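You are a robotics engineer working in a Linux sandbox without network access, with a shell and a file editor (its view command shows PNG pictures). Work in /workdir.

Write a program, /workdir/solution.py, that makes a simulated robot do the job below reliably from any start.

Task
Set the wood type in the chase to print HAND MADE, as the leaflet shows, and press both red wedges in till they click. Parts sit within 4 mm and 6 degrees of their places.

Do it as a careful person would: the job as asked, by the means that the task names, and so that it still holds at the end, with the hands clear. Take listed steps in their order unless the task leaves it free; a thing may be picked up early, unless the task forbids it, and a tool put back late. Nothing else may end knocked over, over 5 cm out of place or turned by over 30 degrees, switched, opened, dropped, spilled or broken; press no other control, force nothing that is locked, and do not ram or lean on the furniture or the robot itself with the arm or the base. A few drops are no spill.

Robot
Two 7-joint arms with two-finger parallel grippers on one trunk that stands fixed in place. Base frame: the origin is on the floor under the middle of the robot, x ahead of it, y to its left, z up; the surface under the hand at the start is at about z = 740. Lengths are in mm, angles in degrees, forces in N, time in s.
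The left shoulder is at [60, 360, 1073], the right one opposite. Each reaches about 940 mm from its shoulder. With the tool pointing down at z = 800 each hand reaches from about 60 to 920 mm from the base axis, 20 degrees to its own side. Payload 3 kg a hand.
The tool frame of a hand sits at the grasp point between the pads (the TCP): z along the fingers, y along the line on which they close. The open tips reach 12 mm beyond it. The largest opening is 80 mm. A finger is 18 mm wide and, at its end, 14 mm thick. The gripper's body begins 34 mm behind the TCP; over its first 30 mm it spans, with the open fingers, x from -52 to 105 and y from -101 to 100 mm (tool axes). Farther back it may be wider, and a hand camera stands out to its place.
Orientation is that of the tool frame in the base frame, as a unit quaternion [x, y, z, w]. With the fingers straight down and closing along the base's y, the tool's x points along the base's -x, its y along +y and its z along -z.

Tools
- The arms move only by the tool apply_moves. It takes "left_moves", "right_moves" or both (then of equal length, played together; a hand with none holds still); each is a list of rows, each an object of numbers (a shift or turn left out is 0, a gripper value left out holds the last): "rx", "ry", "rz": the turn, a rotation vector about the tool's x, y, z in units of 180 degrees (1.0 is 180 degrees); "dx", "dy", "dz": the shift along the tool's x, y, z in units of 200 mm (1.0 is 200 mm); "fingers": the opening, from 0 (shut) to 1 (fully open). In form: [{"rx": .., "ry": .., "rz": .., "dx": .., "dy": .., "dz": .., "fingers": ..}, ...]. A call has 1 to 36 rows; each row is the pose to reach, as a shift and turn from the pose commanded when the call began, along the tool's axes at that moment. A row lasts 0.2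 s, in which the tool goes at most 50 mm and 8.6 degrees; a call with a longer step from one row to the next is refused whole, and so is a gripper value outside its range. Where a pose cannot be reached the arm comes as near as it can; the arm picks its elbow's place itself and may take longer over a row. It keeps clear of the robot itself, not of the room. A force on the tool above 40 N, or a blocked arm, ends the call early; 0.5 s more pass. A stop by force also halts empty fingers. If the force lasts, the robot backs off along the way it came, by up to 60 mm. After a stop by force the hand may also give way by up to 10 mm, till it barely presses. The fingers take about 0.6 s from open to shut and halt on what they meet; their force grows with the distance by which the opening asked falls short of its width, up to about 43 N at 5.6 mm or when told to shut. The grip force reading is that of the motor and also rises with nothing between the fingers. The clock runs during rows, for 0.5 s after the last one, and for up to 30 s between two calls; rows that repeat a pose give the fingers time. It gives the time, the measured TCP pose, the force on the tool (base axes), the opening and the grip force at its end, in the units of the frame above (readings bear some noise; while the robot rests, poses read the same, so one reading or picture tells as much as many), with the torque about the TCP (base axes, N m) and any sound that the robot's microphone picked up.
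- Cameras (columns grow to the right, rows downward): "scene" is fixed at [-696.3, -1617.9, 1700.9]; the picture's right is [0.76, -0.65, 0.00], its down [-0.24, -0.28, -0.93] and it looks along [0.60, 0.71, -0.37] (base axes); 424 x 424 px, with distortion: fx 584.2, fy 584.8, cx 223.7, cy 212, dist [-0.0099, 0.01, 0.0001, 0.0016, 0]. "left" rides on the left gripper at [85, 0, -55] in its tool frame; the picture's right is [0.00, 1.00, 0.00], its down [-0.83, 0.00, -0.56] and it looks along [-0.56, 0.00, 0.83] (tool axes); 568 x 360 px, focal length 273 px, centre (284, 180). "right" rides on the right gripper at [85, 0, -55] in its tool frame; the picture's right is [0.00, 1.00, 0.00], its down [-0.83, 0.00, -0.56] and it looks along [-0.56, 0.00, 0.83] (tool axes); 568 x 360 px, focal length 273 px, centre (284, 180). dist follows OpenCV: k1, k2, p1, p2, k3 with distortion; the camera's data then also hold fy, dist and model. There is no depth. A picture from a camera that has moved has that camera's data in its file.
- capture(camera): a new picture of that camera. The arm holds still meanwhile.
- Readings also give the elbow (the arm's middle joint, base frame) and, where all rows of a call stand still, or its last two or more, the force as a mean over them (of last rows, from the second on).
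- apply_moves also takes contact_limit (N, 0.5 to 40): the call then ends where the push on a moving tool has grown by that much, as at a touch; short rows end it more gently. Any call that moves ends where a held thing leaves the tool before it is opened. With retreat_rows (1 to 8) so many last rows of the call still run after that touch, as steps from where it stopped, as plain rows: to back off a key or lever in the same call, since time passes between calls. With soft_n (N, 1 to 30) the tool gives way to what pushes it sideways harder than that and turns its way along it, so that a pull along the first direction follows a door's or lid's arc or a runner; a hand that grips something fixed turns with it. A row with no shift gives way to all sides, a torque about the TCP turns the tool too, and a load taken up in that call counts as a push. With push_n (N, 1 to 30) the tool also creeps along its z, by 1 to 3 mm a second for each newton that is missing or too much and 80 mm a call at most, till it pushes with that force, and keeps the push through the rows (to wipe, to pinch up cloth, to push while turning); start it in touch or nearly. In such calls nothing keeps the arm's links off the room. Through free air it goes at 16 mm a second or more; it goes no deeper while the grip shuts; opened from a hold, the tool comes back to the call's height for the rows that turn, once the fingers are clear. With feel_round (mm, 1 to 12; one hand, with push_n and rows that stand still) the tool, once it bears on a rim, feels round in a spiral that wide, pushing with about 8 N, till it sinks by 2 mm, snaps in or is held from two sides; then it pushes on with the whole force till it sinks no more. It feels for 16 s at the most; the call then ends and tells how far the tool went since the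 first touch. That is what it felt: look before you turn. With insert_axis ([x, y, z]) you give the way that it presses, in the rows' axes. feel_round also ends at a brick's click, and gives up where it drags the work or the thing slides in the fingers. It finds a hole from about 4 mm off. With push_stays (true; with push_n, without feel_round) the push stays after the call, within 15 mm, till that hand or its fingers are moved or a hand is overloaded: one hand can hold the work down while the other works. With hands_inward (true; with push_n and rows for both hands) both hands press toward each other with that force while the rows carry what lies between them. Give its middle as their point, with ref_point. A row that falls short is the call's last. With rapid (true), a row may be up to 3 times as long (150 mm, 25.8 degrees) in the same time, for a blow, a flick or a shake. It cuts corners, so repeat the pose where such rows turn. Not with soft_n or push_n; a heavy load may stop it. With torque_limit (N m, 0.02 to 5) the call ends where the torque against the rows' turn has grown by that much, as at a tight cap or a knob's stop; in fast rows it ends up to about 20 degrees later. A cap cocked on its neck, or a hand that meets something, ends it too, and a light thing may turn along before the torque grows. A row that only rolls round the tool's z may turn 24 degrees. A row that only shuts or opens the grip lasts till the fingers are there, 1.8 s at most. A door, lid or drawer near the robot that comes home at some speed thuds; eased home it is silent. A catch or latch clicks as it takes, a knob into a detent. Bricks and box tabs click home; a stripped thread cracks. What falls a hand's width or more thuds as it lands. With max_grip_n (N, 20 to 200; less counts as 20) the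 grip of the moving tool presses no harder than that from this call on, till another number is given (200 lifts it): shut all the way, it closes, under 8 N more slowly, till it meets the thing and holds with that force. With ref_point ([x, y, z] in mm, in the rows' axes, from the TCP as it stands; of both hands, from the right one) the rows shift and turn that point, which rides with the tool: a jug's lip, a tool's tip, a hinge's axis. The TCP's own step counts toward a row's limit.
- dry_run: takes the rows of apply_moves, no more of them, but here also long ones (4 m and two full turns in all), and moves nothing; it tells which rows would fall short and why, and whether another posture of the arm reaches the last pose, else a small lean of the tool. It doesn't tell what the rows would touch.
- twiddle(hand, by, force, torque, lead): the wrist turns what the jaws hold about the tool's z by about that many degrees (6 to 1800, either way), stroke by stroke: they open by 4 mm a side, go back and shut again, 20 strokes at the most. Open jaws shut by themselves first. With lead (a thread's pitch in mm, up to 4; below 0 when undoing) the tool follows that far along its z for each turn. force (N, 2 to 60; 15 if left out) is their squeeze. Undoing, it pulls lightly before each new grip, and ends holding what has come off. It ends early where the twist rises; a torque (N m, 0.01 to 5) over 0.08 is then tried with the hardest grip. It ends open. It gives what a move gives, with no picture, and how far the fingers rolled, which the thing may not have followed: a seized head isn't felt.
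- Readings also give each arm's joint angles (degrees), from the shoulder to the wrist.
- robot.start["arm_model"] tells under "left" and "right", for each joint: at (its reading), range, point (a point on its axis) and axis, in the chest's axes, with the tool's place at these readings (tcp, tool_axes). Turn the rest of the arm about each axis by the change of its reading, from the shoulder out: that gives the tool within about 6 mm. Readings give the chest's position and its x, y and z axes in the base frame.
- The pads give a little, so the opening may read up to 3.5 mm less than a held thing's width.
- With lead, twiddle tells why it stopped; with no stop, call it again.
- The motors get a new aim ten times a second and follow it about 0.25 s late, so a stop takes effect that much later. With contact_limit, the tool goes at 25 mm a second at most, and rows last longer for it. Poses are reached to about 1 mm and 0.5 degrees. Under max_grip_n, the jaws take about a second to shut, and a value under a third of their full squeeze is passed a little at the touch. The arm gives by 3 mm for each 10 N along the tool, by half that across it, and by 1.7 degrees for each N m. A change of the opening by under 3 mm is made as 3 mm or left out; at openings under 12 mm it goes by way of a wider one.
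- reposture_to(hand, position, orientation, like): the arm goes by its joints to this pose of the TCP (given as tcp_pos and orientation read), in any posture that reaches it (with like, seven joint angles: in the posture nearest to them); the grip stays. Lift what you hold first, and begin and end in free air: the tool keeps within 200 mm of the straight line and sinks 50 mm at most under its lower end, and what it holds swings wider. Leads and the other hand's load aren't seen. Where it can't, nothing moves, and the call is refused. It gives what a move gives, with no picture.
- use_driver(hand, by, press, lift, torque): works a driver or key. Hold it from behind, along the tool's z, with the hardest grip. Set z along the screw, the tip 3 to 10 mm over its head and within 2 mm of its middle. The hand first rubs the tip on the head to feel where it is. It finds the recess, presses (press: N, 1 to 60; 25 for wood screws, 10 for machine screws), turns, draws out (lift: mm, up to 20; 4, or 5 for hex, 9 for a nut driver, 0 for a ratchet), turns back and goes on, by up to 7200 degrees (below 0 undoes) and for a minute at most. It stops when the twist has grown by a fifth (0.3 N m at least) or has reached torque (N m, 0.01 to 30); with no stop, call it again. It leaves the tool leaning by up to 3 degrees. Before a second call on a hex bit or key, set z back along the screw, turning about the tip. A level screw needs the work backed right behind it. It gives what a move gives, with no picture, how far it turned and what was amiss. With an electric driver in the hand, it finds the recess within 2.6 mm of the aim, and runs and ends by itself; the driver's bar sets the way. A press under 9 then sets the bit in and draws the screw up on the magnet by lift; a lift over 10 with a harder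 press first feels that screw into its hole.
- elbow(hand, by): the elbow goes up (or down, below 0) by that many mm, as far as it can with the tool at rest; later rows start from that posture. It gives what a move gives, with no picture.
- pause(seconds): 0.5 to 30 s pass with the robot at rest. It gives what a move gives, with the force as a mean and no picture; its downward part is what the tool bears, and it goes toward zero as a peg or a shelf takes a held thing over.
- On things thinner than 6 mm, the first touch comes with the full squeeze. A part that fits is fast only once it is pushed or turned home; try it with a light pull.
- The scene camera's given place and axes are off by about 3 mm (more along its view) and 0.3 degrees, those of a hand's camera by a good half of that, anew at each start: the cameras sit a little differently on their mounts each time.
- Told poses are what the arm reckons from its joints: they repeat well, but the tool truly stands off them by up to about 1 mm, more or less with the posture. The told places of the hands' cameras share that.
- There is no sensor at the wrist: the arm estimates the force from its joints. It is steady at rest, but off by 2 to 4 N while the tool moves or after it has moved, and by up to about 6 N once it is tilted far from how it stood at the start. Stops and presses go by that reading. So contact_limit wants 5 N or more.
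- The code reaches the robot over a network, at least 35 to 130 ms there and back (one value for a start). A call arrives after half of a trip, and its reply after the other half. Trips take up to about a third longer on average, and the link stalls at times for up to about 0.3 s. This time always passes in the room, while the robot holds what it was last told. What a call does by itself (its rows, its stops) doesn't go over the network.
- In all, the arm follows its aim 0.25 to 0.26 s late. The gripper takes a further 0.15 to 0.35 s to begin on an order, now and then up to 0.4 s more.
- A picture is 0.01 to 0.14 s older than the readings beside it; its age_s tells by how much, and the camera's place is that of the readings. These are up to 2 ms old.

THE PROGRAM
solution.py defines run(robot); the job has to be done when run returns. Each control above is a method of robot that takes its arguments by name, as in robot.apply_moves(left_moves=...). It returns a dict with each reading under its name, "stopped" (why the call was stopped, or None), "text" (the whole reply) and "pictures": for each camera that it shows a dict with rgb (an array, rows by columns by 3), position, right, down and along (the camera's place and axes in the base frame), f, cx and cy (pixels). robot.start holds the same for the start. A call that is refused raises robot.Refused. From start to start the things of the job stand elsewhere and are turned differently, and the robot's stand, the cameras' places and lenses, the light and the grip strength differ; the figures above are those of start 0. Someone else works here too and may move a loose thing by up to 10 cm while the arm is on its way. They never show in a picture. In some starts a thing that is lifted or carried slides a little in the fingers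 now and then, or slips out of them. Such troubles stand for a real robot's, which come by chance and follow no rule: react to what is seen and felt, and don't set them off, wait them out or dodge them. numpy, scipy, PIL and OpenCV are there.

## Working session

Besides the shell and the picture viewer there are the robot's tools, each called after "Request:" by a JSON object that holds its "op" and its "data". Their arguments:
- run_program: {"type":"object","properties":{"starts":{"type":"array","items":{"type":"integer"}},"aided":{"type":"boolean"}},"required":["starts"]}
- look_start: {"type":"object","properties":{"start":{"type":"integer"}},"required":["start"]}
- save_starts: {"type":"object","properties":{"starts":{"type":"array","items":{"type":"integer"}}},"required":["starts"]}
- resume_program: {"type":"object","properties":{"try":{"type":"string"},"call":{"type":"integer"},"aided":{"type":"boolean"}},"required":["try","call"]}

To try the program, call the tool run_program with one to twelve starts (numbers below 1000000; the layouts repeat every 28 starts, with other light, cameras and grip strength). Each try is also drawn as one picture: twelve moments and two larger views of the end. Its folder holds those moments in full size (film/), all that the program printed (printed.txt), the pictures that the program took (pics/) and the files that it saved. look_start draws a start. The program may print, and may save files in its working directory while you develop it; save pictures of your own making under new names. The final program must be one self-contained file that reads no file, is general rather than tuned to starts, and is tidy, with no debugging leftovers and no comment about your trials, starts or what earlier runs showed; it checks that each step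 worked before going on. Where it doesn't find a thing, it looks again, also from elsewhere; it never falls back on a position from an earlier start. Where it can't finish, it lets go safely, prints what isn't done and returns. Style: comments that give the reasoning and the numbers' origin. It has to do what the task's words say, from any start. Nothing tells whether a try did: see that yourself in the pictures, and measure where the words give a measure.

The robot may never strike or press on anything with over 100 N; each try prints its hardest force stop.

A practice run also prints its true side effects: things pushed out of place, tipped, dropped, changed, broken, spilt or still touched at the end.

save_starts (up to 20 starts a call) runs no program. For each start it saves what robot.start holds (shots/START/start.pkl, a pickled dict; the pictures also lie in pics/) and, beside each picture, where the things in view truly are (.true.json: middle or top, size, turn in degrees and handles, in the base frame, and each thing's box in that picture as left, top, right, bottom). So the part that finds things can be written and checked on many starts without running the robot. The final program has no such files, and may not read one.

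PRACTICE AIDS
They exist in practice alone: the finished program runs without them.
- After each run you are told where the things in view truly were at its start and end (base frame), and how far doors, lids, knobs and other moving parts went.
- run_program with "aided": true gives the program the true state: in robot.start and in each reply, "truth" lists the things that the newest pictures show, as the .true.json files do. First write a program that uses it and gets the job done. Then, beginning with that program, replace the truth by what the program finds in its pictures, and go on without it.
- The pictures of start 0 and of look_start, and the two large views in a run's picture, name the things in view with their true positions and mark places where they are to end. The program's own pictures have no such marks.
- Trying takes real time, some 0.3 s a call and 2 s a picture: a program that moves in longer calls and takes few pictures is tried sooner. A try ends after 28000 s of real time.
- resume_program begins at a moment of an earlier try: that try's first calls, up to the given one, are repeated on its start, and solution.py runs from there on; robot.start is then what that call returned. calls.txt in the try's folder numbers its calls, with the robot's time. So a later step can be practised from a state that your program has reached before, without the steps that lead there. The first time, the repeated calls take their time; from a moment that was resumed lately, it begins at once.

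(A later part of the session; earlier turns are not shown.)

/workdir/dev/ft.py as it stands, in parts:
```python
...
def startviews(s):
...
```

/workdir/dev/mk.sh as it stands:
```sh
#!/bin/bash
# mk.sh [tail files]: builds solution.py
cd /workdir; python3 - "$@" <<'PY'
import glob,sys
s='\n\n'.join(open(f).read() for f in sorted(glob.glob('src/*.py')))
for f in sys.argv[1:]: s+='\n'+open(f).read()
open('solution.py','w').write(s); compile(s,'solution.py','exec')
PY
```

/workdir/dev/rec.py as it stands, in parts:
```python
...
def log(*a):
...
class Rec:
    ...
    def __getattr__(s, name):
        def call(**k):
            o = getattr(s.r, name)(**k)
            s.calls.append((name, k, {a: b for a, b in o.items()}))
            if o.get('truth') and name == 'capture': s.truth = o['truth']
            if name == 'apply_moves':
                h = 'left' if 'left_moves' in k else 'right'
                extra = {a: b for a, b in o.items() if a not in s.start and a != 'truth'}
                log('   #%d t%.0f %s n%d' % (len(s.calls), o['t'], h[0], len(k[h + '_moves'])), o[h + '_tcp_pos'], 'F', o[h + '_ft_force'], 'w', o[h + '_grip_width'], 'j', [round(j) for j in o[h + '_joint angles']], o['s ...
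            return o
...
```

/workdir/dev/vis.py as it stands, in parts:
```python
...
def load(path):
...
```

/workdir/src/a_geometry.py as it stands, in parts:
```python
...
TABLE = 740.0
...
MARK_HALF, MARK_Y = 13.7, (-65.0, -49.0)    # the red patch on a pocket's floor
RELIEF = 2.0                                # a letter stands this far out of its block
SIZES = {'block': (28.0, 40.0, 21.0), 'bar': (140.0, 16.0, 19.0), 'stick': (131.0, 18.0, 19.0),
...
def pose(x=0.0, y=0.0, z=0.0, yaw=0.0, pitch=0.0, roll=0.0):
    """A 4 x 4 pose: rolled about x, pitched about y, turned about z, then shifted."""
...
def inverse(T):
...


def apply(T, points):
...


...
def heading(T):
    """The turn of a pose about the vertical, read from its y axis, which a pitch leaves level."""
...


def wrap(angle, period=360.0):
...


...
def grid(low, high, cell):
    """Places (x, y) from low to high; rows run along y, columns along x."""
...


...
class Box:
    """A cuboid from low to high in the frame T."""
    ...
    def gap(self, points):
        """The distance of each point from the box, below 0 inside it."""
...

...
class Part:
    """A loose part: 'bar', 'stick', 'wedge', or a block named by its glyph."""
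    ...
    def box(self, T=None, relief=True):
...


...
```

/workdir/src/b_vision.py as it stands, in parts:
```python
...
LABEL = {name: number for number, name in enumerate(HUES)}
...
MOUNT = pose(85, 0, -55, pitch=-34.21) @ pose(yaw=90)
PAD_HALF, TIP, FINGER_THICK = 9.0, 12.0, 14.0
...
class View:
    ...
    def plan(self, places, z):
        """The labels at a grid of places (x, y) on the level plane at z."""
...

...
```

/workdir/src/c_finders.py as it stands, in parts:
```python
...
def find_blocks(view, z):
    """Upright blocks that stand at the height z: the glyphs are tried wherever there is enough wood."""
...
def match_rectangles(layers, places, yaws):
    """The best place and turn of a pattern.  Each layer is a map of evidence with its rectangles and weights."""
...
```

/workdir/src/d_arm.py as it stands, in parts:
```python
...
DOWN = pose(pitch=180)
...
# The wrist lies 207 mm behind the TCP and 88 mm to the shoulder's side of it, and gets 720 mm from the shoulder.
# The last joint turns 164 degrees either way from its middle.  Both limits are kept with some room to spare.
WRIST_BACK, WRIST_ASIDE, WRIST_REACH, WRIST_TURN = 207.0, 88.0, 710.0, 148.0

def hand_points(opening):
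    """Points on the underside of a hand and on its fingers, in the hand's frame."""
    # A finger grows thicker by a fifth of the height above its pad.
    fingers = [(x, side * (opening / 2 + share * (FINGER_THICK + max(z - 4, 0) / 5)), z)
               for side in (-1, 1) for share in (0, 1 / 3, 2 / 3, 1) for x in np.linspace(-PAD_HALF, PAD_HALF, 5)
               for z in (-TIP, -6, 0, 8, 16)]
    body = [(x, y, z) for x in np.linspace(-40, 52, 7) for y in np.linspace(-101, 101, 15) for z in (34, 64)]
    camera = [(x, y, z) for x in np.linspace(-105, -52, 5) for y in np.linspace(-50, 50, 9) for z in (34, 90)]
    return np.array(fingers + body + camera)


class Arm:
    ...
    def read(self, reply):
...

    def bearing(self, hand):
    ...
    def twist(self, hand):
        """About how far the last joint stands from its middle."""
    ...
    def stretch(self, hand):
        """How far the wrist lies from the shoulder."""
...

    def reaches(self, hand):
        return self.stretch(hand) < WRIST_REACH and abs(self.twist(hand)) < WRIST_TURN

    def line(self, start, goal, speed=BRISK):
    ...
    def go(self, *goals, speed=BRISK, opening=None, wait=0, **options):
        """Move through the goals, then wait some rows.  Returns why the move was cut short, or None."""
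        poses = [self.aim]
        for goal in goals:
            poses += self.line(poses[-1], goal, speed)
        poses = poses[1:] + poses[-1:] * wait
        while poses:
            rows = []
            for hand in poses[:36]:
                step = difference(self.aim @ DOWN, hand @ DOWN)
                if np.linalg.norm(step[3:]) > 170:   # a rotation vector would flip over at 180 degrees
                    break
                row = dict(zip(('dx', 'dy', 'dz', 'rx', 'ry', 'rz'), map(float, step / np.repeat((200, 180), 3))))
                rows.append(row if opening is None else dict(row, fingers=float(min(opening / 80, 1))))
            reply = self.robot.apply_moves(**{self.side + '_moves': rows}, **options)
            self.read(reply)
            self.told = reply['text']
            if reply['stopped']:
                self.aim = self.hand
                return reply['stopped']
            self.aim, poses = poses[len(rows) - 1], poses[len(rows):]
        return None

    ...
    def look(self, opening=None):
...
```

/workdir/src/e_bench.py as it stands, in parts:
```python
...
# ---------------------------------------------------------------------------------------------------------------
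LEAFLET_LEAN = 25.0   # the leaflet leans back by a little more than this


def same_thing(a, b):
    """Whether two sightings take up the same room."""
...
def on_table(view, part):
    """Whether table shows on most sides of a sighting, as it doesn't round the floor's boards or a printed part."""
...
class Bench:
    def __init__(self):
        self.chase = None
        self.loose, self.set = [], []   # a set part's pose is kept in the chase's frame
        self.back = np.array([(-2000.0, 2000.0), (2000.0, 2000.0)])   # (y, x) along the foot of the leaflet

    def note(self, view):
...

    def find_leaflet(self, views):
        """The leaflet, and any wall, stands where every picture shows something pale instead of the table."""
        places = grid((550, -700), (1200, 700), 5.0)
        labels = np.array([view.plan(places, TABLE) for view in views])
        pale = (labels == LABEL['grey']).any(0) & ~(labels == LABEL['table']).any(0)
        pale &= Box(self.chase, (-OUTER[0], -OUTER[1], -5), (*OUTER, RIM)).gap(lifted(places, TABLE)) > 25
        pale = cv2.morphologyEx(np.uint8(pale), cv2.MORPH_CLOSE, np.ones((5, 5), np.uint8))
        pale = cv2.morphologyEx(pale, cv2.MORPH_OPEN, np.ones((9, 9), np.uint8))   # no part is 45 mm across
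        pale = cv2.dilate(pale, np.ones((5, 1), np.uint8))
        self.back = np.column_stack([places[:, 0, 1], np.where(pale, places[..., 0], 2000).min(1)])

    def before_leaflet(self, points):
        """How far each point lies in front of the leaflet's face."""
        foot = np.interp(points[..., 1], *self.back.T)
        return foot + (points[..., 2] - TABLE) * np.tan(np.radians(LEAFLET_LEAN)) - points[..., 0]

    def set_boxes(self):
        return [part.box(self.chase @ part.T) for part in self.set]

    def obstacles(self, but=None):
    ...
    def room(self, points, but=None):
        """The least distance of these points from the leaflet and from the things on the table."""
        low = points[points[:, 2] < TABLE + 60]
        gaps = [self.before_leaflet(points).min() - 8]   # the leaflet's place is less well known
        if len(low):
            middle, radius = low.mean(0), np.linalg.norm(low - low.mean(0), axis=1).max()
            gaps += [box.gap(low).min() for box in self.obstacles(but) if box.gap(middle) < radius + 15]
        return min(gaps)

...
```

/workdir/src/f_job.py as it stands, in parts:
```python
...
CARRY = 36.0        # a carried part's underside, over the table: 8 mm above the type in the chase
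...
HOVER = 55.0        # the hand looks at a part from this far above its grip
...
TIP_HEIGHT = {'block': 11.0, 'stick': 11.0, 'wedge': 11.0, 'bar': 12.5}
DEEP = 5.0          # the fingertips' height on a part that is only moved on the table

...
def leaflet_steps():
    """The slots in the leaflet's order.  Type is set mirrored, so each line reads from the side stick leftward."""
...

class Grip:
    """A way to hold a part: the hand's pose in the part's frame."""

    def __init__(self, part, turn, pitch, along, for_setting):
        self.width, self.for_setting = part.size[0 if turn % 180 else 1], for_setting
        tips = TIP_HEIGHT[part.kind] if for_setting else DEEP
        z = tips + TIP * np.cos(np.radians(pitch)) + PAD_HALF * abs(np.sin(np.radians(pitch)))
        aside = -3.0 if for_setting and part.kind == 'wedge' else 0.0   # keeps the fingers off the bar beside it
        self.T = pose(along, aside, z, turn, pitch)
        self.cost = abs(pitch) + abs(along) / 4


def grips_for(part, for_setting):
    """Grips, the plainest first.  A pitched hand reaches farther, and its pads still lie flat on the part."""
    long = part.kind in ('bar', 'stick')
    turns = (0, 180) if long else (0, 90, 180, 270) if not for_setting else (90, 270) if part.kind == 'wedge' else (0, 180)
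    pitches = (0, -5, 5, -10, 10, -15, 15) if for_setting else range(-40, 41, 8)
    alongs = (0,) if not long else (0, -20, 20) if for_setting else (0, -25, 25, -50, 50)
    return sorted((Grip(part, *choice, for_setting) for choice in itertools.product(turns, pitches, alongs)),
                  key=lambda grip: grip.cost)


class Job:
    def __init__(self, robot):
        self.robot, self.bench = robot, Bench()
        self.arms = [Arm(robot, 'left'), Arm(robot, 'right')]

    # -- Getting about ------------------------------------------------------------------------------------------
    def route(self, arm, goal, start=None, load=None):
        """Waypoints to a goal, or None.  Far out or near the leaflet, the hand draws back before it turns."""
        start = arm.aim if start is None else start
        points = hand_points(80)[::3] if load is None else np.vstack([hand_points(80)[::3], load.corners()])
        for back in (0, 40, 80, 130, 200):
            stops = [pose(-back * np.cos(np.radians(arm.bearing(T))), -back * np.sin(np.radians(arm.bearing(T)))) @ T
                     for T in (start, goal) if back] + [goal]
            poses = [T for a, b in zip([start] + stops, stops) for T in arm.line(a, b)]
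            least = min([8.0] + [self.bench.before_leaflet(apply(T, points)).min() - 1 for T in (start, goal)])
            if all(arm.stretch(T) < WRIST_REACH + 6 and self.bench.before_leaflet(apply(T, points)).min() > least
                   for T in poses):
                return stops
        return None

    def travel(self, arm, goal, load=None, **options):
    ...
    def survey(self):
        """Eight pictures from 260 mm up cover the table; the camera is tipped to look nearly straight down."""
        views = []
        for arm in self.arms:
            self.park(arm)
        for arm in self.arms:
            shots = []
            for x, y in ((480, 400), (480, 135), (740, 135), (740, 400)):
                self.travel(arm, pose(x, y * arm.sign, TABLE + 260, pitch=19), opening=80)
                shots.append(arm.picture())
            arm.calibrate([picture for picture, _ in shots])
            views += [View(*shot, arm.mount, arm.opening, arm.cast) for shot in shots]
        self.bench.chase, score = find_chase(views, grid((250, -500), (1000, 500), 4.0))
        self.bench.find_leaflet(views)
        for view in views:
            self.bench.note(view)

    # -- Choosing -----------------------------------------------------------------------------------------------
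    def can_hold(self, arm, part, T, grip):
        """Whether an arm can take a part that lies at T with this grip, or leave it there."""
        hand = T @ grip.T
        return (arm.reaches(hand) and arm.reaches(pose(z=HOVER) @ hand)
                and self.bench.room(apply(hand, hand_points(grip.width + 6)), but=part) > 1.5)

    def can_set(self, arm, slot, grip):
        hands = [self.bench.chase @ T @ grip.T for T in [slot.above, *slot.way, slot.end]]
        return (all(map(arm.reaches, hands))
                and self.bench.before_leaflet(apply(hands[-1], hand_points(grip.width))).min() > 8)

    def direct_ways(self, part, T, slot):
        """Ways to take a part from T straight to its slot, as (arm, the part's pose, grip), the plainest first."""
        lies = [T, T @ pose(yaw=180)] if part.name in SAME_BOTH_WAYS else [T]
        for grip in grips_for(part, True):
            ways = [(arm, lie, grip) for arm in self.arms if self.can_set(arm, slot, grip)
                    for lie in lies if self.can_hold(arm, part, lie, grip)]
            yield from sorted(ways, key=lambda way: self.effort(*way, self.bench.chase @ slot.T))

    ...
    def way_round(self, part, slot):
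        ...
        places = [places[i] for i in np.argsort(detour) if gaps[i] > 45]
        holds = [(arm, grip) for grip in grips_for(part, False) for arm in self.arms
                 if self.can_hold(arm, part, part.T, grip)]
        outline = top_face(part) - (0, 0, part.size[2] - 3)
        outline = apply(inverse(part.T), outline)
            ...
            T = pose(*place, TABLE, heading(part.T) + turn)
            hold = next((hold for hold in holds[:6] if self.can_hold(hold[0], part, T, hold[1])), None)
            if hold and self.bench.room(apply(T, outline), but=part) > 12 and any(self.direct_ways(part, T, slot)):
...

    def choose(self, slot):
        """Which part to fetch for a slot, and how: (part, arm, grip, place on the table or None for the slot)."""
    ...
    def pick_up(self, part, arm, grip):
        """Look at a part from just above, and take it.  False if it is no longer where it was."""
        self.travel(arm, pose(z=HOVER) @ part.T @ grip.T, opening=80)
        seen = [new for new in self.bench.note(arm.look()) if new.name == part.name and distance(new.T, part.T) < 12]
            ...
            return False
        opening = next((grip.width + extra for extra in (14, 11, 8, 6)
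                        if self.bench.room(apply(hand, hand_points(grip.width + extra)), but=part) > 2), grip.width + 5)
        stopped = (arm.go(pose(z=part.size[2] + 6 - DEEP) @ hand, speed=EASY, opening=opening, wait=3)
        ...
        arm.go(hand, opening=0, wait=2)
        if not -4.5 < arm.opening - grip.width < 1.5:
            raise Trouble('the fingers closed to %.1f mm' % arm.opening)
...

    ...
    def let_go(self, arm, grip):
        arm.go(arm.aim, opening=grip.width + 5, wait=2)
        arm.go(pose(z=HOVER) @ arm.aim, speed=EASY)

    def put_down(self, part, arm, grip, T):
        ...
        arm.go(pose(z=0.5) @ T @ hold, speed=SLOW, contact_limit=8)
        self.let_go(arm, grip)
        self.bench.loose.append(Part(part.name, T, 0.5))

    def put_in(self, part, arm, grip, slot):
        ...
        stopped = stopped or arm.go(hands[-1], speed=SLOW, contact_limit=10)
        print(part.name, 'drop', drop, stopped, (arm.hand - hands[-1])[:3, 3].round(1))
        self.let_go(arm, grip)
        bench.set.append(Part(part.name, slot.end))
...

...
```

View /workdir/dev/m.png

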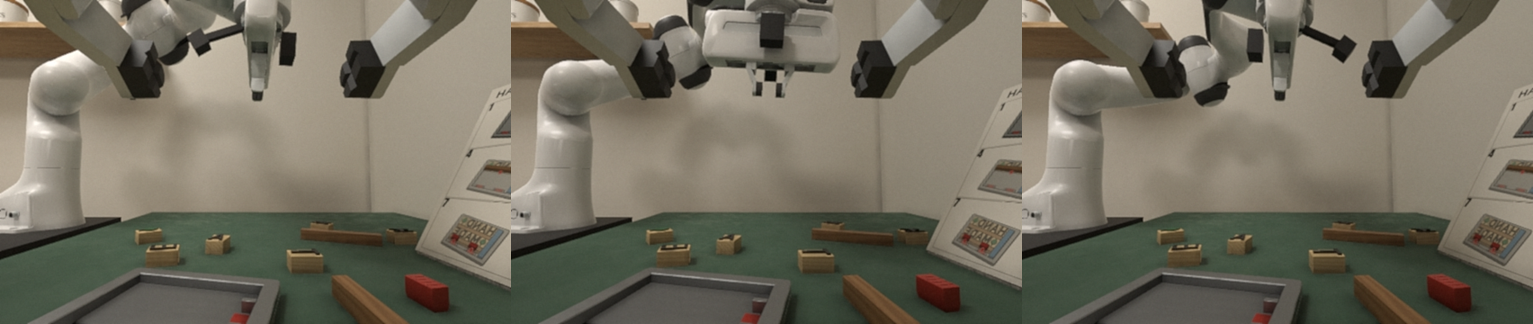

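```bash
cd /workdir && python3 - <<'EOF'
s=open('src/d_arm.py').read()
a=s.index("    body = [(x"); b=s.index("    return np.array(fingers + body + camera)")
s=s[:a]+'''    # The body is a slab that tapers toward the fingers; the camera stands out on one side, a small box on the other.
    body = [(x, y, z) for thick, wide, z in ((24, 92, 34), (32, 102, 43), (32, 102, 70), (32, 102, 100))
            for x in (-thick, 0, thick) for y in np.linspace(-wide, wide, 15)]
    camera = [(x, y, z) for x in (-105, -90, -75, -55, 52) for y in (-20, 0, 20) for z in (38, 80)]
'''+s[b:]
s=s.replace('''    def reaches(self, hand):
        return self.stretch(hand) < WRIST_REACH and abs(self.twist(hand)) < WRIST_TURN
''','''    def bend(self, hand):
        """About how far the wrist is bent down from the forearm's line; the arm's links are 327 and 393 mm long."""
        span = min(self.stretch(hand), 719.0)
        outward = pose(yaw=self.bearing(hand))[:3, 0]
        lean = -np.arcsin(hand[:3, 2] @ outward)
        wrist = hand[2, 3] + WRIST_BACK * hand[2, 2] - WRIST_ASIDE * np.sin(lean)
        forearm = (np.arcsin(np.clip((self.shoulder[2] - wrist) / span, -1, 1))
                   + np.arccos(min((393 ** 2 + span ** 2 - 327 ** 2) / (2 * 393 * span), 1)))
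        return float(78 - np.degrees(forearm + lean))

    def reaches(self, hand, spare=10.0):
        return (self.stretch(hand) < WRIST_REACH - spare and abs(self.twist(hand)) < WRIST_TURN
                and self.bend(hand) > WRIST_BEND)
''')
s=s.replace('''# The last joint turns 164 degrees either way from its middle.  Both limits are kept with some room to spare.
WRIST_BACK, WRIST_ASIDE, WRIST_REACH, WRIST_TURN = 207.0, 88.0, 710.0, 148.0''','''# It bends up by 33 degrees and turns 164 either way from its middle; some of that is kept to spare.
WRIST_BACK, WRIST_ASIDE, WRIST_REACH, WRIST_BEND, WRIST_TURN = 207.0, 88.0, 720.0, -26.0, 150.0''')
s=s.replace('''            self.told = reply['text']
            if reply['stopped']:
                self.aim = self.hand
                return reply['stopped']
''','''            self.told = reply['text']
            stopped = reply['stopped'] or ('out of reach' if 'out of reach' in reply['text'] else None)
            if stopped:   # the robot then takes the pose that it got to as its aim
                self.aim = self.hand
                return stopped
''')
open('src/d_arm.py','w').write(s)
s=open('src/e_bench.py').read()
a=s.index("    def find_leaflet"); b=s.index("    def set_boxes")
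s=s[:a]+'''    def before_leaflet(self, points):
        return self.leaflet.gap(points)

'''+s[b:]
s=s.replace("        self.back = np.array([(-2000.0, 2000.0), (2000.0, 2000.0)])   # (y, x) along the foot of the leaflet\n","").replace("self.chase = None","self.chase = self.leaflet = None").replace("LEAFLET_LEAN = 25.0   # the leaflet leans back by a little more than this\n\n\n","")
s=s.replace("self.before_leaflet(points).min() - 8]","self.before_leaflet(points).min() - 4]")
open('src/e_bench.py','w').write(s)
s=open('src/c_finders.py').read()
s+='''

def find_leaflet(views):
    """The room that the leaflet takes up.  Its foot is where no picture shows the table, but something pale."""
    places = grid((600, -600), (1200, 600), 3.0)
    labels = np.array([view.plan(places, TABLE) for view in views])
    table = (labels == LABEL['table']).any(0)
    evidence = np.float32((labels == LABEL['grey']).any(0) & ~table) - table
    shapes = [((0, -LEAFLET_HALF), (60, LEAFLET_HALF), 2), ((-20, -LEAFLET_HALF - 20), (60, LEAFLET_HALF + 20), -1)]
    _, place, yaw = match_rectangles([(evidence, shapes)], places, np.arange(-20, 20.1, 1))
    return Box(pose(*place, TABLE, yaw, LEAFLET_LEAN), (0, -LEAFLET_HALF, -150), (300, LEAFLET_HALF, 300))
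'''
open('src/c_finders.py','w').write(s)
s=open('src/a_geometry.py').read()
s=s.replace("RELIEF = 2.0 ","LEAFLET_HALF, LEAFLET_LEAN = 211.0, 27.0    # the leaflet's half width; it leans back by a little more than this\nRELIEF = 2.0 ")
open('src/a_geometry.py','w').write(s)
s=open('src/f_job.py').read()
s=s.replace("self.bench.find_leaflet(views)","self.bench.leaflet = find_leaflet(views)").replace("arm.stretch(T) < WRIST_REACH + 6","arm.stretch(T) < WRIST_REACH")
open('src/f_job.py','w').write(s)
EOF
cd dev && cat > lays.py <<'EOF'
from ft import *
import os
def layout(s):
    V,parts,C=startviews(s); st=pickle.load(open(f'/workdir/shots/{s}/start.pkl','rb'))
    class R: start=st
    j=Job(R); b=j.bench; b.chase=C; b.loose=parts; fn=f'/tmp/lay{s}.pkl'
    if not os.path.exists(fn):
        L=find_leaflet([v for _,v in V]); ex=[]
        for v in V:
            for f in find_blocks(v[1],TABLE):
                if f.score>0.8 and not any(same_thing(f,p) for p in parts+ex) and on_table(v[1],f): ex.append(f)
        pickle.dump((L.T,[(f.name,f.T) for f in ex]),open(fn,'wb'))
    T,ex=pickle.load(open(fn,'rb')); parts+=[Part(*e) for e in ex]
    b.leaflet=Box(T,(0,-LEAFLET_HALF,-150),(300,LEAFLET_HALF,300)); return j
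EOF
cat > why.py <<'EOF'
from lays import *
for s,xy in ((6,(903,232)),(12,(917,185)),(18,(945,345)),(19,(820,-149)),(21,(770,-21)),(21,(778,148)),(23,(848,68)),(25,(881,112)),(26,(846,38))):
    j=layout(s); b=j.bench
    p=min(b.loose,key=lambda p:np.linalg.norm(p.T[:2,3]-xy)); rows=[]; long=p.size[0]>100
    obs=[x for x in b.obstacles(p) if x.gap(p.T[:3,3])<200]
    for turn,mis,pitch,roll,al in itertools.product((0,180) if long else (0,90,180,270),(0,-20,20,-40,40),range(-40,41,10),(0,-10,10,-20,20),(0,-25,25,-50,50) if long else (0,-6,6)):
        w=p.size[0 if turn%180 else 1]; op=w/np.cos(np.radians(mis))+18*abs(np.tan(np.radians(mis)))+6+12*abs(np.sin(np.radians(roll)))
        if op>80: continue
        G=pose(yaw=turn)@pose(al,0,0,mis,pitch,roll)
        for a in j.arms:
            h=pose(z=22)@p.T@G
            if a.stretch(h)>735 or abs(a.twist(h))>150: continue
            P=hand_points(op); h=pose(z=4-apply(G,P)[:,2].min())@p.T@G; pts=apply(h,P)
            if h[2,3]-TABLE>30: continue
            m=(WRIST_REACH-a.stretch(h),b.leaflet.gap(pts).min(),min([99]+[x.gap(pts).min() for x in obs]))
            rows.append((min(m),a.side,(turn,mis,pitch,roll,al),np.round(m)))
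    rows.sort(key=lambda r:-r[0])
    print(s,p.name,xy,'leaflet',b.leaflet.T[:2,3],heading(b.leaflet.T))
    for name,f in (('plain',lambda r:r[2][1]==0 and r[2][3]==0),('roll',lambda r:r[2][1]==0),('mis',lambda r:r[2][3]==0),('both',lambda r:True)):
        print('    ',name,*next((r[1:] for r in rows if f(r)),()))
EOF
time python3 why.py
```

```text
6 bar (903, 232) leaflet [ 876. -114.] 6.000000000000001
     plain
     roll left (180, 0, 10, 20, 25) [ 9. 35.  9.]
     mis left (180, -40, 40, 0, -25) [12. 21. 22.]
     both left (180, -20, 30, 20, 0) [25. 23. 28.]
12 A (917, 185) leaflet [876. -78.] 6.000000000000001
     plain left (90, 0, 40, 0, 6) [ 19. -14.  11.]
     roll left (90, 0, 40, 20, 6) [20.  6.  3.]
     mis left (90, -20, 40, 0, 6) [18.  1. 14.]
     both left (90, 0, 40, 20, 6) [20.  6.  3.]
18 N (945, 345) leaflet [930.  15.] -3.0000000000000004
     plain left (270, 0, 40, 0, 6) [ 4. 18. 56.]
     roll left (270, 0, 40, 20, 6) [13. 54. 64.]
     mis left (270, -20, 40, 0, 6) [ 8. 36. 46.]
     both left (270, 0, 40, 20, 6) [13. 54. 64.]
19 stick (820, -149) leaflet [879.  93.] 1.9999999999999996
     plain right (0, 0, -10, 0, 50) [10. 10. 34.]
     roll right (0, 0, 10, 20, 0) [67. 38. 40.]
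     mis right (180, 40, 30, 0, 0) [62. 37. 38.]
     both right (180, -40, 10, -20, -50) [40. 56. 47.]
21 leaf (770, -21) leaflet [819.   6.] -1.0
     plain left (270, 0, 30, 0, 6) [21. 16. 21.]
     roll left (270, 0, 20, 10, 0) [42. 23. 20.]
     mis right (0, 40, -10, 0, 6) [37. 26. 22.]
     both right (0, 40, -10, 10, 6) [54. 33. 26.]
21 bar (778, 148) leaflet [819.   6.] -1.0
     plain left (0, 0, -20, 0, -50) [ 27. -16.  -5.]
     roll left (0, 0, -10, -20, 0) [104.  13.  11.]
     mis left (180, -40, 40, 0, 0) [97. 14. 17.]
     both left (0, -40, -10, -20, -50) [106.  32.  24.]
23 M (848, 68) leaflet [927.  24.] 3.999999999999999
     plain left (180, 0, 40, 0, 6) [10. 50. 11.]
     roll left (180, 0, 20, 10, 6) [18. 47. 14.]
     mis left (180, -40, 20, 0, 6) [17. 35. 20.]
     both left (180, -40, 30, -10, 0) [26. 54. 21.]
25 N (881, 112) leaflet [ 834. -141.] 1.0
     plain left (90, 0, 40, 0, 6) [33. -8. 29.]
     roll left (90, 0, 40, 20, 6) [38.  6. 35.]
     mis left (180, 40, -30, 0, -6) [ 9.  5. 25.]
     both left (180, 20, -30, 10, -6) [12. 14. 13.]
26 stick (846, 38) leaflet [894.  36.] -3.0000000000000004
     plain left (180, 0, -30, 0, -50) [-14. -26.  -4.]
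     roll left (180, 0, -10, 20, -50) [30. 15. 16.]
     mis left (180, 40, -30, 0, 0) [19.  5. 12.]
     both left (0, -40, -10, -20, 25) [23. 26. 22.]
real	0m15.029s
user	0m19.533s
sys	0m0.429s
```

```bash
cd /workdir && python3 - <<'EOF'
s=open('src/f_job.py').read()
a=s.index("class Grip:"); b=s.index("class Job:")
s=s[:a]+'''class Grip:
    """A way to hold a part: the hand's pose in the part's frame."""

    def __init__(self, part, for_setting, turn, along, pitch, roll):
        self.width, self.rolled = part.size[0 if turn % 180 else 1], roll != 0
        self.span = self.width + 12 * abs(np.sin(np.radians(roll)))   # what the fingers have to straddle
        T = pose(yaw=turn) @ pose(along, pitch=pitch, roll=roll)
        lowest = apply(T, [(x, y * (self.span / 2 + 3 + FINGER_THICK), -TIP)
                           for x in (-PAD_HALF, PAD_HALF) for y in (-1, 1)])[:, 2].min()
        aside = -3.0 if for_setting and part.kind == 'wedge' else 0.0   # keeps the fingers off the bar beside it
        self.T = pose(0, aside, (TIP_HEIGHT[part.kind] if for_setting else DEEP) - lowest) @ T
        self.cost = abs(pitch) + 1.5 * abs(roll) + 40 * abs(along) / part.size[1 if turn % 180 else 0]
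        # To look at the part, the hand stays high enough for its camera to look down at 48 degrees or more.
        eye = (self.T @ DOWN @ MOUNT)[:3, 3] - (0, 0, part.size[2])
        self.hover = pose(z=max(HOVER, 1.1 * np.hypot(*eye[:2]) - eye[2])) @ self.T


def grips_for(part, for_setting):
    """Grips, the plainest first.  A leaning hand reaches farther and keeps off the leaflet.

    Pitched, its pads still lie flat on the part.  Rolled, they don't, which is good enough only on the table.
    """
    long = part.kind in ('bar', 'stick')
    if for_setting:
        choices = ((90, 270) if part.kind == 'wedge' else (0, 180), (0, -20, 20) if long else (0,),
                   range(-15, 16, 5), (0,))
    else:
        choices = (range(0, 360, 180 if long else 90), range(-50, 51, 25) if long else (0, -5, 5),
                   range(-40, 41, 10), range(-20, 21, 10))
    return sorted((Grip(part, for_setting, *choice) for choice in itertools.product(*choices)),
                  key=lambda grip: grip.cost)


'''+s[b:]
a=s.index("    def can_hold"); b=s.index("    def can_set")
s=s[:a]+'''    def leeway(self, arm, part, T, grip):
        """How much room there is for an arm to take a part at T with this grip, or to leave it there."""
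        hand = T @ grip.T
        if not (arm.reaches(hand, spare=5) and arm.reaches(T @ grip.hover, spare=5)):
            return -1.0
        return min(self.bench.room(apply(hand, hand_points(grip.span + 6)), but=part),
                   (WRIST_REACH - arm.stretch(hand)) / 3)

'''+s[b:]
s=s.replace("for lie in lies if self.can_hold(arm, part, lie, grip)]","for lie in lies if self.leeway(arm, part, lie, grip) > 2.5]")
s=s.replace('''        holds = [(arm, grip) for grip in grips_for(part, False) for arm in self.arms
                 if self.can_hold(arm, part, part.T, grip)]
''','''        holds = [(self.leeway(arm, part, part.T, grip), arm, grip) for grip in grips_for(part, False) for arm in self.arms]
        holds = sorted((hold for hold in holds if hold[0] > 0), key=lambda hold: hold[2].cost - 8 * min(hold[0], 6))
        holds = [hold[1:] for hold in holds]
''')
s=s.replace("if self.can_hold(hold[0], part, T, hold[1])), None)","if self.leeway(hold[0], part, T, hold[1]) > 6), None)")
s=s.replace("self.travel(arm, pose(z=HOVER) @ part.T @ grip.T, opening=80)","self.travel(arm, part.T @ grip.hover, opening=80)")
s=s.replace("""next((grip.width + extra for extra in (14, 11, 8, 6)
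                        if self.bench.room(apply(hand, hand_points(grip.width + extra)), but=part) > 2), grip.width + 5)""","""next((grip.span + extra for extra in ((8, 6) if grip.rolled else (14, 11, 8, 6))
                        if self.bench.room(apply(hand, hand_points(grip.span + extra)), but=part) > 3), grip.span + 5)""")
s=s.replace("DEEP = 5.0 ","DEEP = 4.0 ").replace("if not -4.5 < arm.opening - grip.width < 1.5:","if not grip.width - 4.5 < arm.opening < grip.span + 1.5:").replace("arm.go(arm.aim, opening=grip.width + 5, wait=2)","arm.go(arm.aim, opening=grip.span + 5, wait=2)")
s=s.replace("        print(part.name, 'drop', drop, stopped, (arm.hand - hands[-1])[:3, 3].round(1))\n","        log(part.name, 'drop', drop, stopped, (arm.hand - hands[-1])[:3, 3].round(1), 'hold', *self.last_hold, 'chase', *bench.last_fit, bench.chase[:3, 3], heading(bench.chase))\n")
s=s.replace("        self.let_go(arm, grip)\n        bench.set.append","        self.let_go(arm, grip)\n        arm.look()\n        bench.set.append")
open('src/f_job.py','w').write(s)
s=open('dev/rec.py').read()
s=s.replace("""if a not in s.start and a != 'truth'}""","""if a not in s.start and a != 'truth' and 'joints allow' not in a and 'mean force' not in a and 'stopped in' not in a}""")
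s=s.replace("o['stopped'] or '', extra","(o['stopped'] or '')[:90], extra")
s=s.replace("""            if o.get('truth') and name == 'capture': s.truth = o['truth']
""","""            if name == 'capture':
                s.truth = o.get('truth') or []
                ch = [t for t in s.truth if 'chase' in t['name']]
                if ch:
                    C = pose(*ch[0]['centre'][:2], TABLE, ch[0]['yaw']); ins = [(t, apply(inverse(C), t['centre'])) for t in s.truth]
                    log('   #%d pic' % len(s.calls), ch[0]['centre'][:2], ch[0]['yaw'], '; '.join('%s %.0f,%.0f,%.0f y%.0f' % (t['name'].replace('letter ', '').replace(' block', '').split()[-1], *p, wrap(t['yaw'] - ch[0]['yaw'], 180)) for t, p in ins if abs(p[0]) < 95 and abs(p[1]) < 81 and t is not ch[0]))
                else: log('   #%d pic' % len(s.calls))
""")
open('dev/rec.py','w').write(s)
EOF
cat > dev/plan.py <<'EOF'
from lays import *
for s in map(int,sys.argv[1:]) if sys.argv[1:] else range(28):
    j=layout(s); b=j.bench; C=b.chase
    out=[]; t=time.time()
    for slot in leaflet_steps():
        try:
            part,arm,grip,place=j.choose(slot); o=''
            def check(goal):
                if j.route(arm,part.T@grip.hover,arm.rest) is None: out.append('NOROUTE0')
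                if j.route(arm,goal@grip.T,pose(z=CARRY)@part.T@grip.T,part.box(inverse(grip.T))) is None: out.append('NOROUTE')
            if place is not None:
                check(pose(z=CARRY)@place)
                o='%s%d%s>'%(arm.side[0],grip.cost,'R'*grip.rolled); part.T=place; part,arm,grip,place=j.choose(slot)
            if grip.cost or o: out.append(slot.name+':'+o+'%s%d'%(arm.side[0],grip.cost))
            b.loose.remove(part); check(C@slot.above)
        except Trouble as e:
            if str(e)!='not found': out.append(slot.name+':FAIL'+str([p.T[:2,3].round().tolist() for p in b.loose if p.name==slot.name]))
    print(s,'%.0fs'%(time.time()-t),' '.join(out))
EOF
dev/mk.sh dev/rec.py; cd dev; python3 plan.py
```

```text
0 0s D:l10 D:r0>r0
1 1s A:r10>r0 D:r0>l0
2 1s A:r0>l0 E:l15 bar:l15
3 2s leaf:l0>r0 A:r0>r0 D:r7>r0 E:l0>r0
4 0s D:r27>r0 bar:l5
5 0s 
6 0s bar:l30R>l0
7 0s stick:r0>l21 leaf:r10 bar:l15 wedge:r15
8 1s leaf:r15 leaf:l10>l0 A:r0>r0 D:l45R>l0
9 0s 
10 0s stick:r15 E:l5 bar:l5 wedge:r30>r0
11 0s leaf:r10
12 2s N:l0>l0 M:r0>r0 A:l75R>r0 D:r0>r0 wedge:r10>r0
13 1s H:l5 A:r15 bar:l10 M:r0>r0 D:r0>r0
14 1s stick:r21 leaf:r0>r0 A:l30>l0 D:r15 E:l30>l0 wedge:r10
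15 0s D:r0>r0
16 1s H:l37>l0 leaf:l15 D:r10>l15 wedge:r0>l15
17 1s stick:r35>r0 N:l10>l0 bar:l5 M:r25>r0 bar:l5
18 0s stick:r45>r0 A:r5 N:l60R>l0
19 0s stick:r6 H:l5 E:l15
20 0s leaf:r30>r0 D:r5 wedge:l10
21 1s leaf:l25R>l0 M:r10>r0 bar:l37R>l0
22 2s stick:r15 A:r0>r5 D:r0>l0 M:l40>r0 A:l10>l0 wedge:r36>r0
23 0s stick:r15 M:l35R>l0 D:r0>r0 E:l5 bar:l15
24 0s leaf:r10
25 1s N:l57R>l0 leaf:r5 D:r0>l0 E:r0>r0
26 0s stick:l55R>l0
27 0s bar:l5
```

Request:
{"op": "run_program", "data": {"starts": [5], "aided": true}}

```text
start 5: the program ran to its end; ended at 0 s after 0 calls; force stops 0; side effects: none; picture: runs/009_start5/film.png
truly, at the start (base frame, mm): iron chase middle [438.0, 175.0, 747.0], turned -178.0 degrees; letter h block middle [685.0, 152.0, 752.0], turned -4.0 degrees; letter a block middle [763.0, -20.0, 752.0], turned 162.0 degrees; letter n block middle [417.0, 309.0, 752.0], turned -17.0 degrees; letter d block middle [535.0, -55.0, 752.0], turned -77.0 degrees; leaf block middle [486.0, 406.0, 752.0], turned -178.0 degrees; leaf block middle [564.0, -130.0, 752.0], turned -73.0 degrees; letter m block middle [690.0, -8.0, 752.0], turned -167.0 degrees; letter a block middle [641.0, 308.0, 752.0], turned 14.0 degrees; letter d block middle [370.0, -126.0, 752.0], turned -105.0 degrees; letter e block middle [791.0, 146.0, 752.0], turned -14.0 degrees; spacing bar middle [690.0, 396.0, 749.0], turned 163.0 degrees; spacing bar middle [754.0, 286.0, 749.0], turned 172.0 degrees; side stick middle [737.0, -197.0, 749.0], turned 66.0 degrees; locking wedge middle [652.0, 67.0, 750.0], turned -17.0 degrees; locking wedge middle [575.0, 80.0, 750.0], turned -58.0 degrees
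truly, at the end (base frame, mm): iron chase middle [438.0, 175.0, 747.0], turned -178.0 degrees; letter h block middle [685.0, 152.0, 752.0], turned -4.0 degrees; letter a block middle [763.0, -20.0, 752.0], turned 162.0 degrees; letter n block middle [417.0, 309.0, 752.0], turned -17.0 degrees; letter d block middle [535.0, -55.0, 752.0], turned -77.0 degrees; leaf block middle [486.0, 406.0, 752.0], turned -178.0 degrees; leaf block middle [564.0, -130.0, 752.0], turned -73.0 degrees; letter m block middle [690.0, -8.0, 752.0], turned -167.0 degrees; letter a block middle [641.0, 308.0, 752.0], turned 14.0 degrees; letter d block middle [370.0, -126.0, 752.0], turned -105.0 degrees; letter e block middle [791.0, 146.0, 752.0], turned -14.0 degrees; spacing bar middle [690.0, 396.0, 749.0], turned 163.0 degrees; spacing bar middle [754.0, 286.0, 749.0], turned 172.0 degrees; side stick middle [737.0, -197.0, 749.0], turned 66.0 degrees; locking wedge middle [652.0, 67.0, 750.0], turned -17.0 degrees; locking wedge middle [575.0, 80.0, 750.0], turned -58.0 degrees
eaflet(apply(T, points)).min() - 1 for T in (start, goal)])
                         ~~~~~~~~~~~~~~~~~~~~~~~~~^^^^^^^^^^^^^^^^^^
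  File "solution.py", line 731, in before_leaflet
    return self.leaflet.gap(points)
           ^^^^^^^^^^^^^^^^
AttributeError: 'NoneType' object has no attribute 'gap'
```

```bash
cd /workdir && ls && wc -l src/*.py && cat src/a_geometry.py
```

```text
dev
pics
runs
shots
solution.py
src
start0
  153 src/a_geometry.py
  238 src/b_vision.py
  152 src/c_finders.py
  122 src/d_arm.py
   84 src/e_bench.py
  288 src/f_job.py
 1037 total
"""Set wood type in a chase to print HAND MADE, and lock it with two wedges.

The hand cameras find every part by its colour and shape.  The parts go in as the leaflet numbers them:
side stick, first line, spacing bar, second line, spacing bar, wedges.  Lengths are in mm, angles in degrees.
"""
import itertools

import cv2
import numpy as np
from scipy.spatial.transform import Rotation

# ---------------------------------------------------------------------------------------------------------------
# The things.  Each has its origin in the middle of its underside, z up.  The chase lies as in the leaflet's view
# from above: x to the right, y away from the wedge pockets.  Sizes are measured in the hand cameras' pictures,
# heights by touch.
# ---------------------------------------------------------------------------------------------------------------
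TABLE = 740.0
FLOOR, RIM = 5.0, 15.0                      # the chase's floor and rim, over the table
OUTER, INNER = (95.0, 81.0), (80.0, 66.0)   # half sizes of the chase's rim
POCKETS = (-49.0, 31.0)                     # middles of the wedge pockets along x
POCKET_HALF, LUG_WIDTH, LUG_END = 15.6, 5.0, -54.0   # a lug stands on either side of a pocket, as high as the rim
MARK_HALF, MARK_Y = 13.7, (-65.0, -49.0)    # the red patch on a pocket's floor
LEAFLET_HALF, LEAFLET_LEAN = 211.0, 27.0    # the leaflet's half width; it leans back by a little more than this
RELIEF = 2.0                                # a letter stands this far out of its block
SIZES = {'block': (28.0, 40.0, 21.0), 'bar': (140.0, 16.0, 19.0), 'stick': (131.0, 18.0, 19.0),
         'wedge': (30.0, 18.0, 21.0)}

# The faces of the type, mirrored as they are on the blocks: strokes 4.7 mm wide in a field of 22 x 34 mm.
# T and L are spares; they are listed so that they are not taken for another letter.
STROKE = 4.7
STROKES = {
    'H': [[(-8.7, -20), (-8.7, 20)], [(8.7, -20), (8.7, 20)], [(-8, 0), (8, 0)]],
    'A': [[(-9.7, -20), (-0.2, 20)], [(9.7, -20), (0.2, 20)], [(-6, -6), (6, -6)]],
    'N': [[(-8.7, -20), (-8.7, 20)], [(8.7, -20), (8.7, 20)], [(-8.7, -17), (8.7, 17)]],
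    'D': [[(8.7, 14.7), (0, 14.7), (-5, 13), (-8, 9), (-8.7, 4), (-8.7, -4), (-8, -9), (-5, -13), (0, -14.7),
           (8.7, -14.7)], [(8.7, -20), (8.7, 20)]],
    'M': [[(-9.2, -20), (-9.2, 20)], [(9.2, -20), (9.2, 20)], [(-8.7, 17), (0, -7.5), (8.7, 17)]],
    'E': [[(8.2, -20), (8.2, 20)], [(-8.2, 14.7), (8, 14.7)], [(-5.5, 0), (8, 0)], [(-8.2, -14.7), (8, -14.7)]],
    'T': [[(0, -20), (0, 15)], [(-9, 14.7), (9, 14.7)]],
    'L': [[(7, -20), (7, 20)], [(-7, -14.7), (7, -14.7)]],
}
LEAF_HALF = [(0, 17), (4.5, 12), (8.3, 6), (9.5, 1), (8.3, -4), (5, -8), (1.4, -10), (1.4, -17)]
GLYPHS = list(STROKES) + ['leaf']
SAME_BOTH_WAYS = ('H', 'N', 'bar', 'stick', 'wedge')   # a half turn leaves these as they are


def pose(x=0.0, y=0.0, z=0.0, yaw=0.0, pitch=0.0, roll=0.0):
    """A 4 x 4 pose: rolled about x, pitched about y, turned about z, then shifted."""
    T = np.eye(4)
    if yaw or pitch or roll:
        T[:3, :3] = Rotation.from_euler('ZYX', [yaw, pitch, roll], degrees=True).as_matrix()
    T[:3, 3] = x, y, z
    return T


def inverse(T):
    result = np.eye(4)
    result[:3, :3] = T[:3, :3].T
    result[:3, 3] = -T[:3, :3].T @ T[:3, 3]
    return result


def apply(T, points):
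    return np.asarray(points, float) @ T[:3, :3].T + T[:3, 3]


def nudged(T, step):
    """T, shifted by step[:3] and turned by the rotation vector step[3:], both in its own axes."""
    D = pose(*step[:3])
    D[:3, :3] = Rotation.from_rotvec(step[3:], degrees=True).as_matrix()
    return T @ D


def difference(A, B):
    """The step for which nudged(A, step) is B."""
    D = inverse(A) @ B
    return np.r_[D[:3, 3], Rotation.from_matrix(D[:3, :3]).as_rotvec(degrees=True)]


def heading(T):
    """The turn of a pose about the vertical, read from its y axis, which a pitch leaves level."""
    return float(np.degrees(np.arctan2(-T[0, 1], T[1, 1])))


def wrap(angle, period=360.0):
    return (angle + period / 2) % period - period / 2


def distance(A, B):
    """How far two poses lie apart on the table."""
    return float(np.linalg.norm(A[:2, 3] - B[:2, 3]))


def grid(low, high, cell):
    """Places (x, y) from low to high; rows run along y, columns along x."""
    return np.dstack(np.meshgrid(*(np.arange(a, b + cell / 2, cell) for a, b in zip(low, high))))


def lifted(places, z):
    return np.concatenate([places, np.full_like(places[..., :1], z, float)], axis=-1)


class Box:
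    """A cuboid from low to high in the frame T."""

    def __init__(self, T, low, high):
        self.T, self.low, self.high = T, np.array(low, float), np.array(high, float)

    def corners(self):
        return apply(self.T, list(itertools.product(*zip(self.low, self.high))))

    def gap(self, points):
        """The distance of each point from the box, below 0 inside it."""
        local = apply(inverse(self.T), points)
        out = np.maximum(self.low - local, local - self.high)
        return np.linalg.norm(np.maximum(out, 0), axis=-1) + np.minimum(out.max(-1), 0)

    def hides(self, eye, points):
        """For each point, whether the box stands between it and the eye."""
        back = inverse(self.T)
        start = apply(back, eye)
        rays = apply(back, points) - start + 1e-9
        a, b = (self.low - start) / rays, (self.high - start) / rays
        enter, leave = np.minimum(a, b).max(1), np.maximum(a, b).min(1)
        return (enter < leave) & (enter < 1 - 0.5 / np.linalg.norm(rays, axis=1)) & (leave > 0)


class Part:
    """A loose part: 'bar', 'stick', 'wedge', or a block named by its glyph."""

    def __init__(self, name, T, score=0.0):
        self.name, self.T, self.score = name, T, score
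        self.kind = 'block' if name in GLYPHS else name
        self.size = np.array(SIZES[self.kind])

    def box(self, T=None, relief=True):
        x, y, z = self.size
        top = z + (RELIEF if relief and self.kind == 'block' else 0)
        return Box(self.T if T is None else T, (-x / 2, -y / 2, 0), (x / 2, y / 2, top))


def chase_boxes(T):
    """The chase as cuboids: floor, four rims, four lugs."""
    (X, Y), (x, y) = OUTER, INNER
    boxes = [Box(T, (-X, -Y, 0), (X, Y, FLOOR)),
             Box(T, (-X, y, 0), (X, Y, RIM)), Box(T, (-X, -Y, 0), (X, -y, RIM)),
             Box(T, (x, -Y, 0), (X, Y, RIM)), Box(T, (-X, -Y, 0), (-x, Y, RIM))]
    for middle in POCKETS:
        for left in (middle - POCKET_HALF - LUG_WIDTH, middle + POCKET_HALF):
            boxes.append(Box(T, (left, -y, 0), (left + LUG_WIDTH, LUG_END, RIM)))
    return boxes
```

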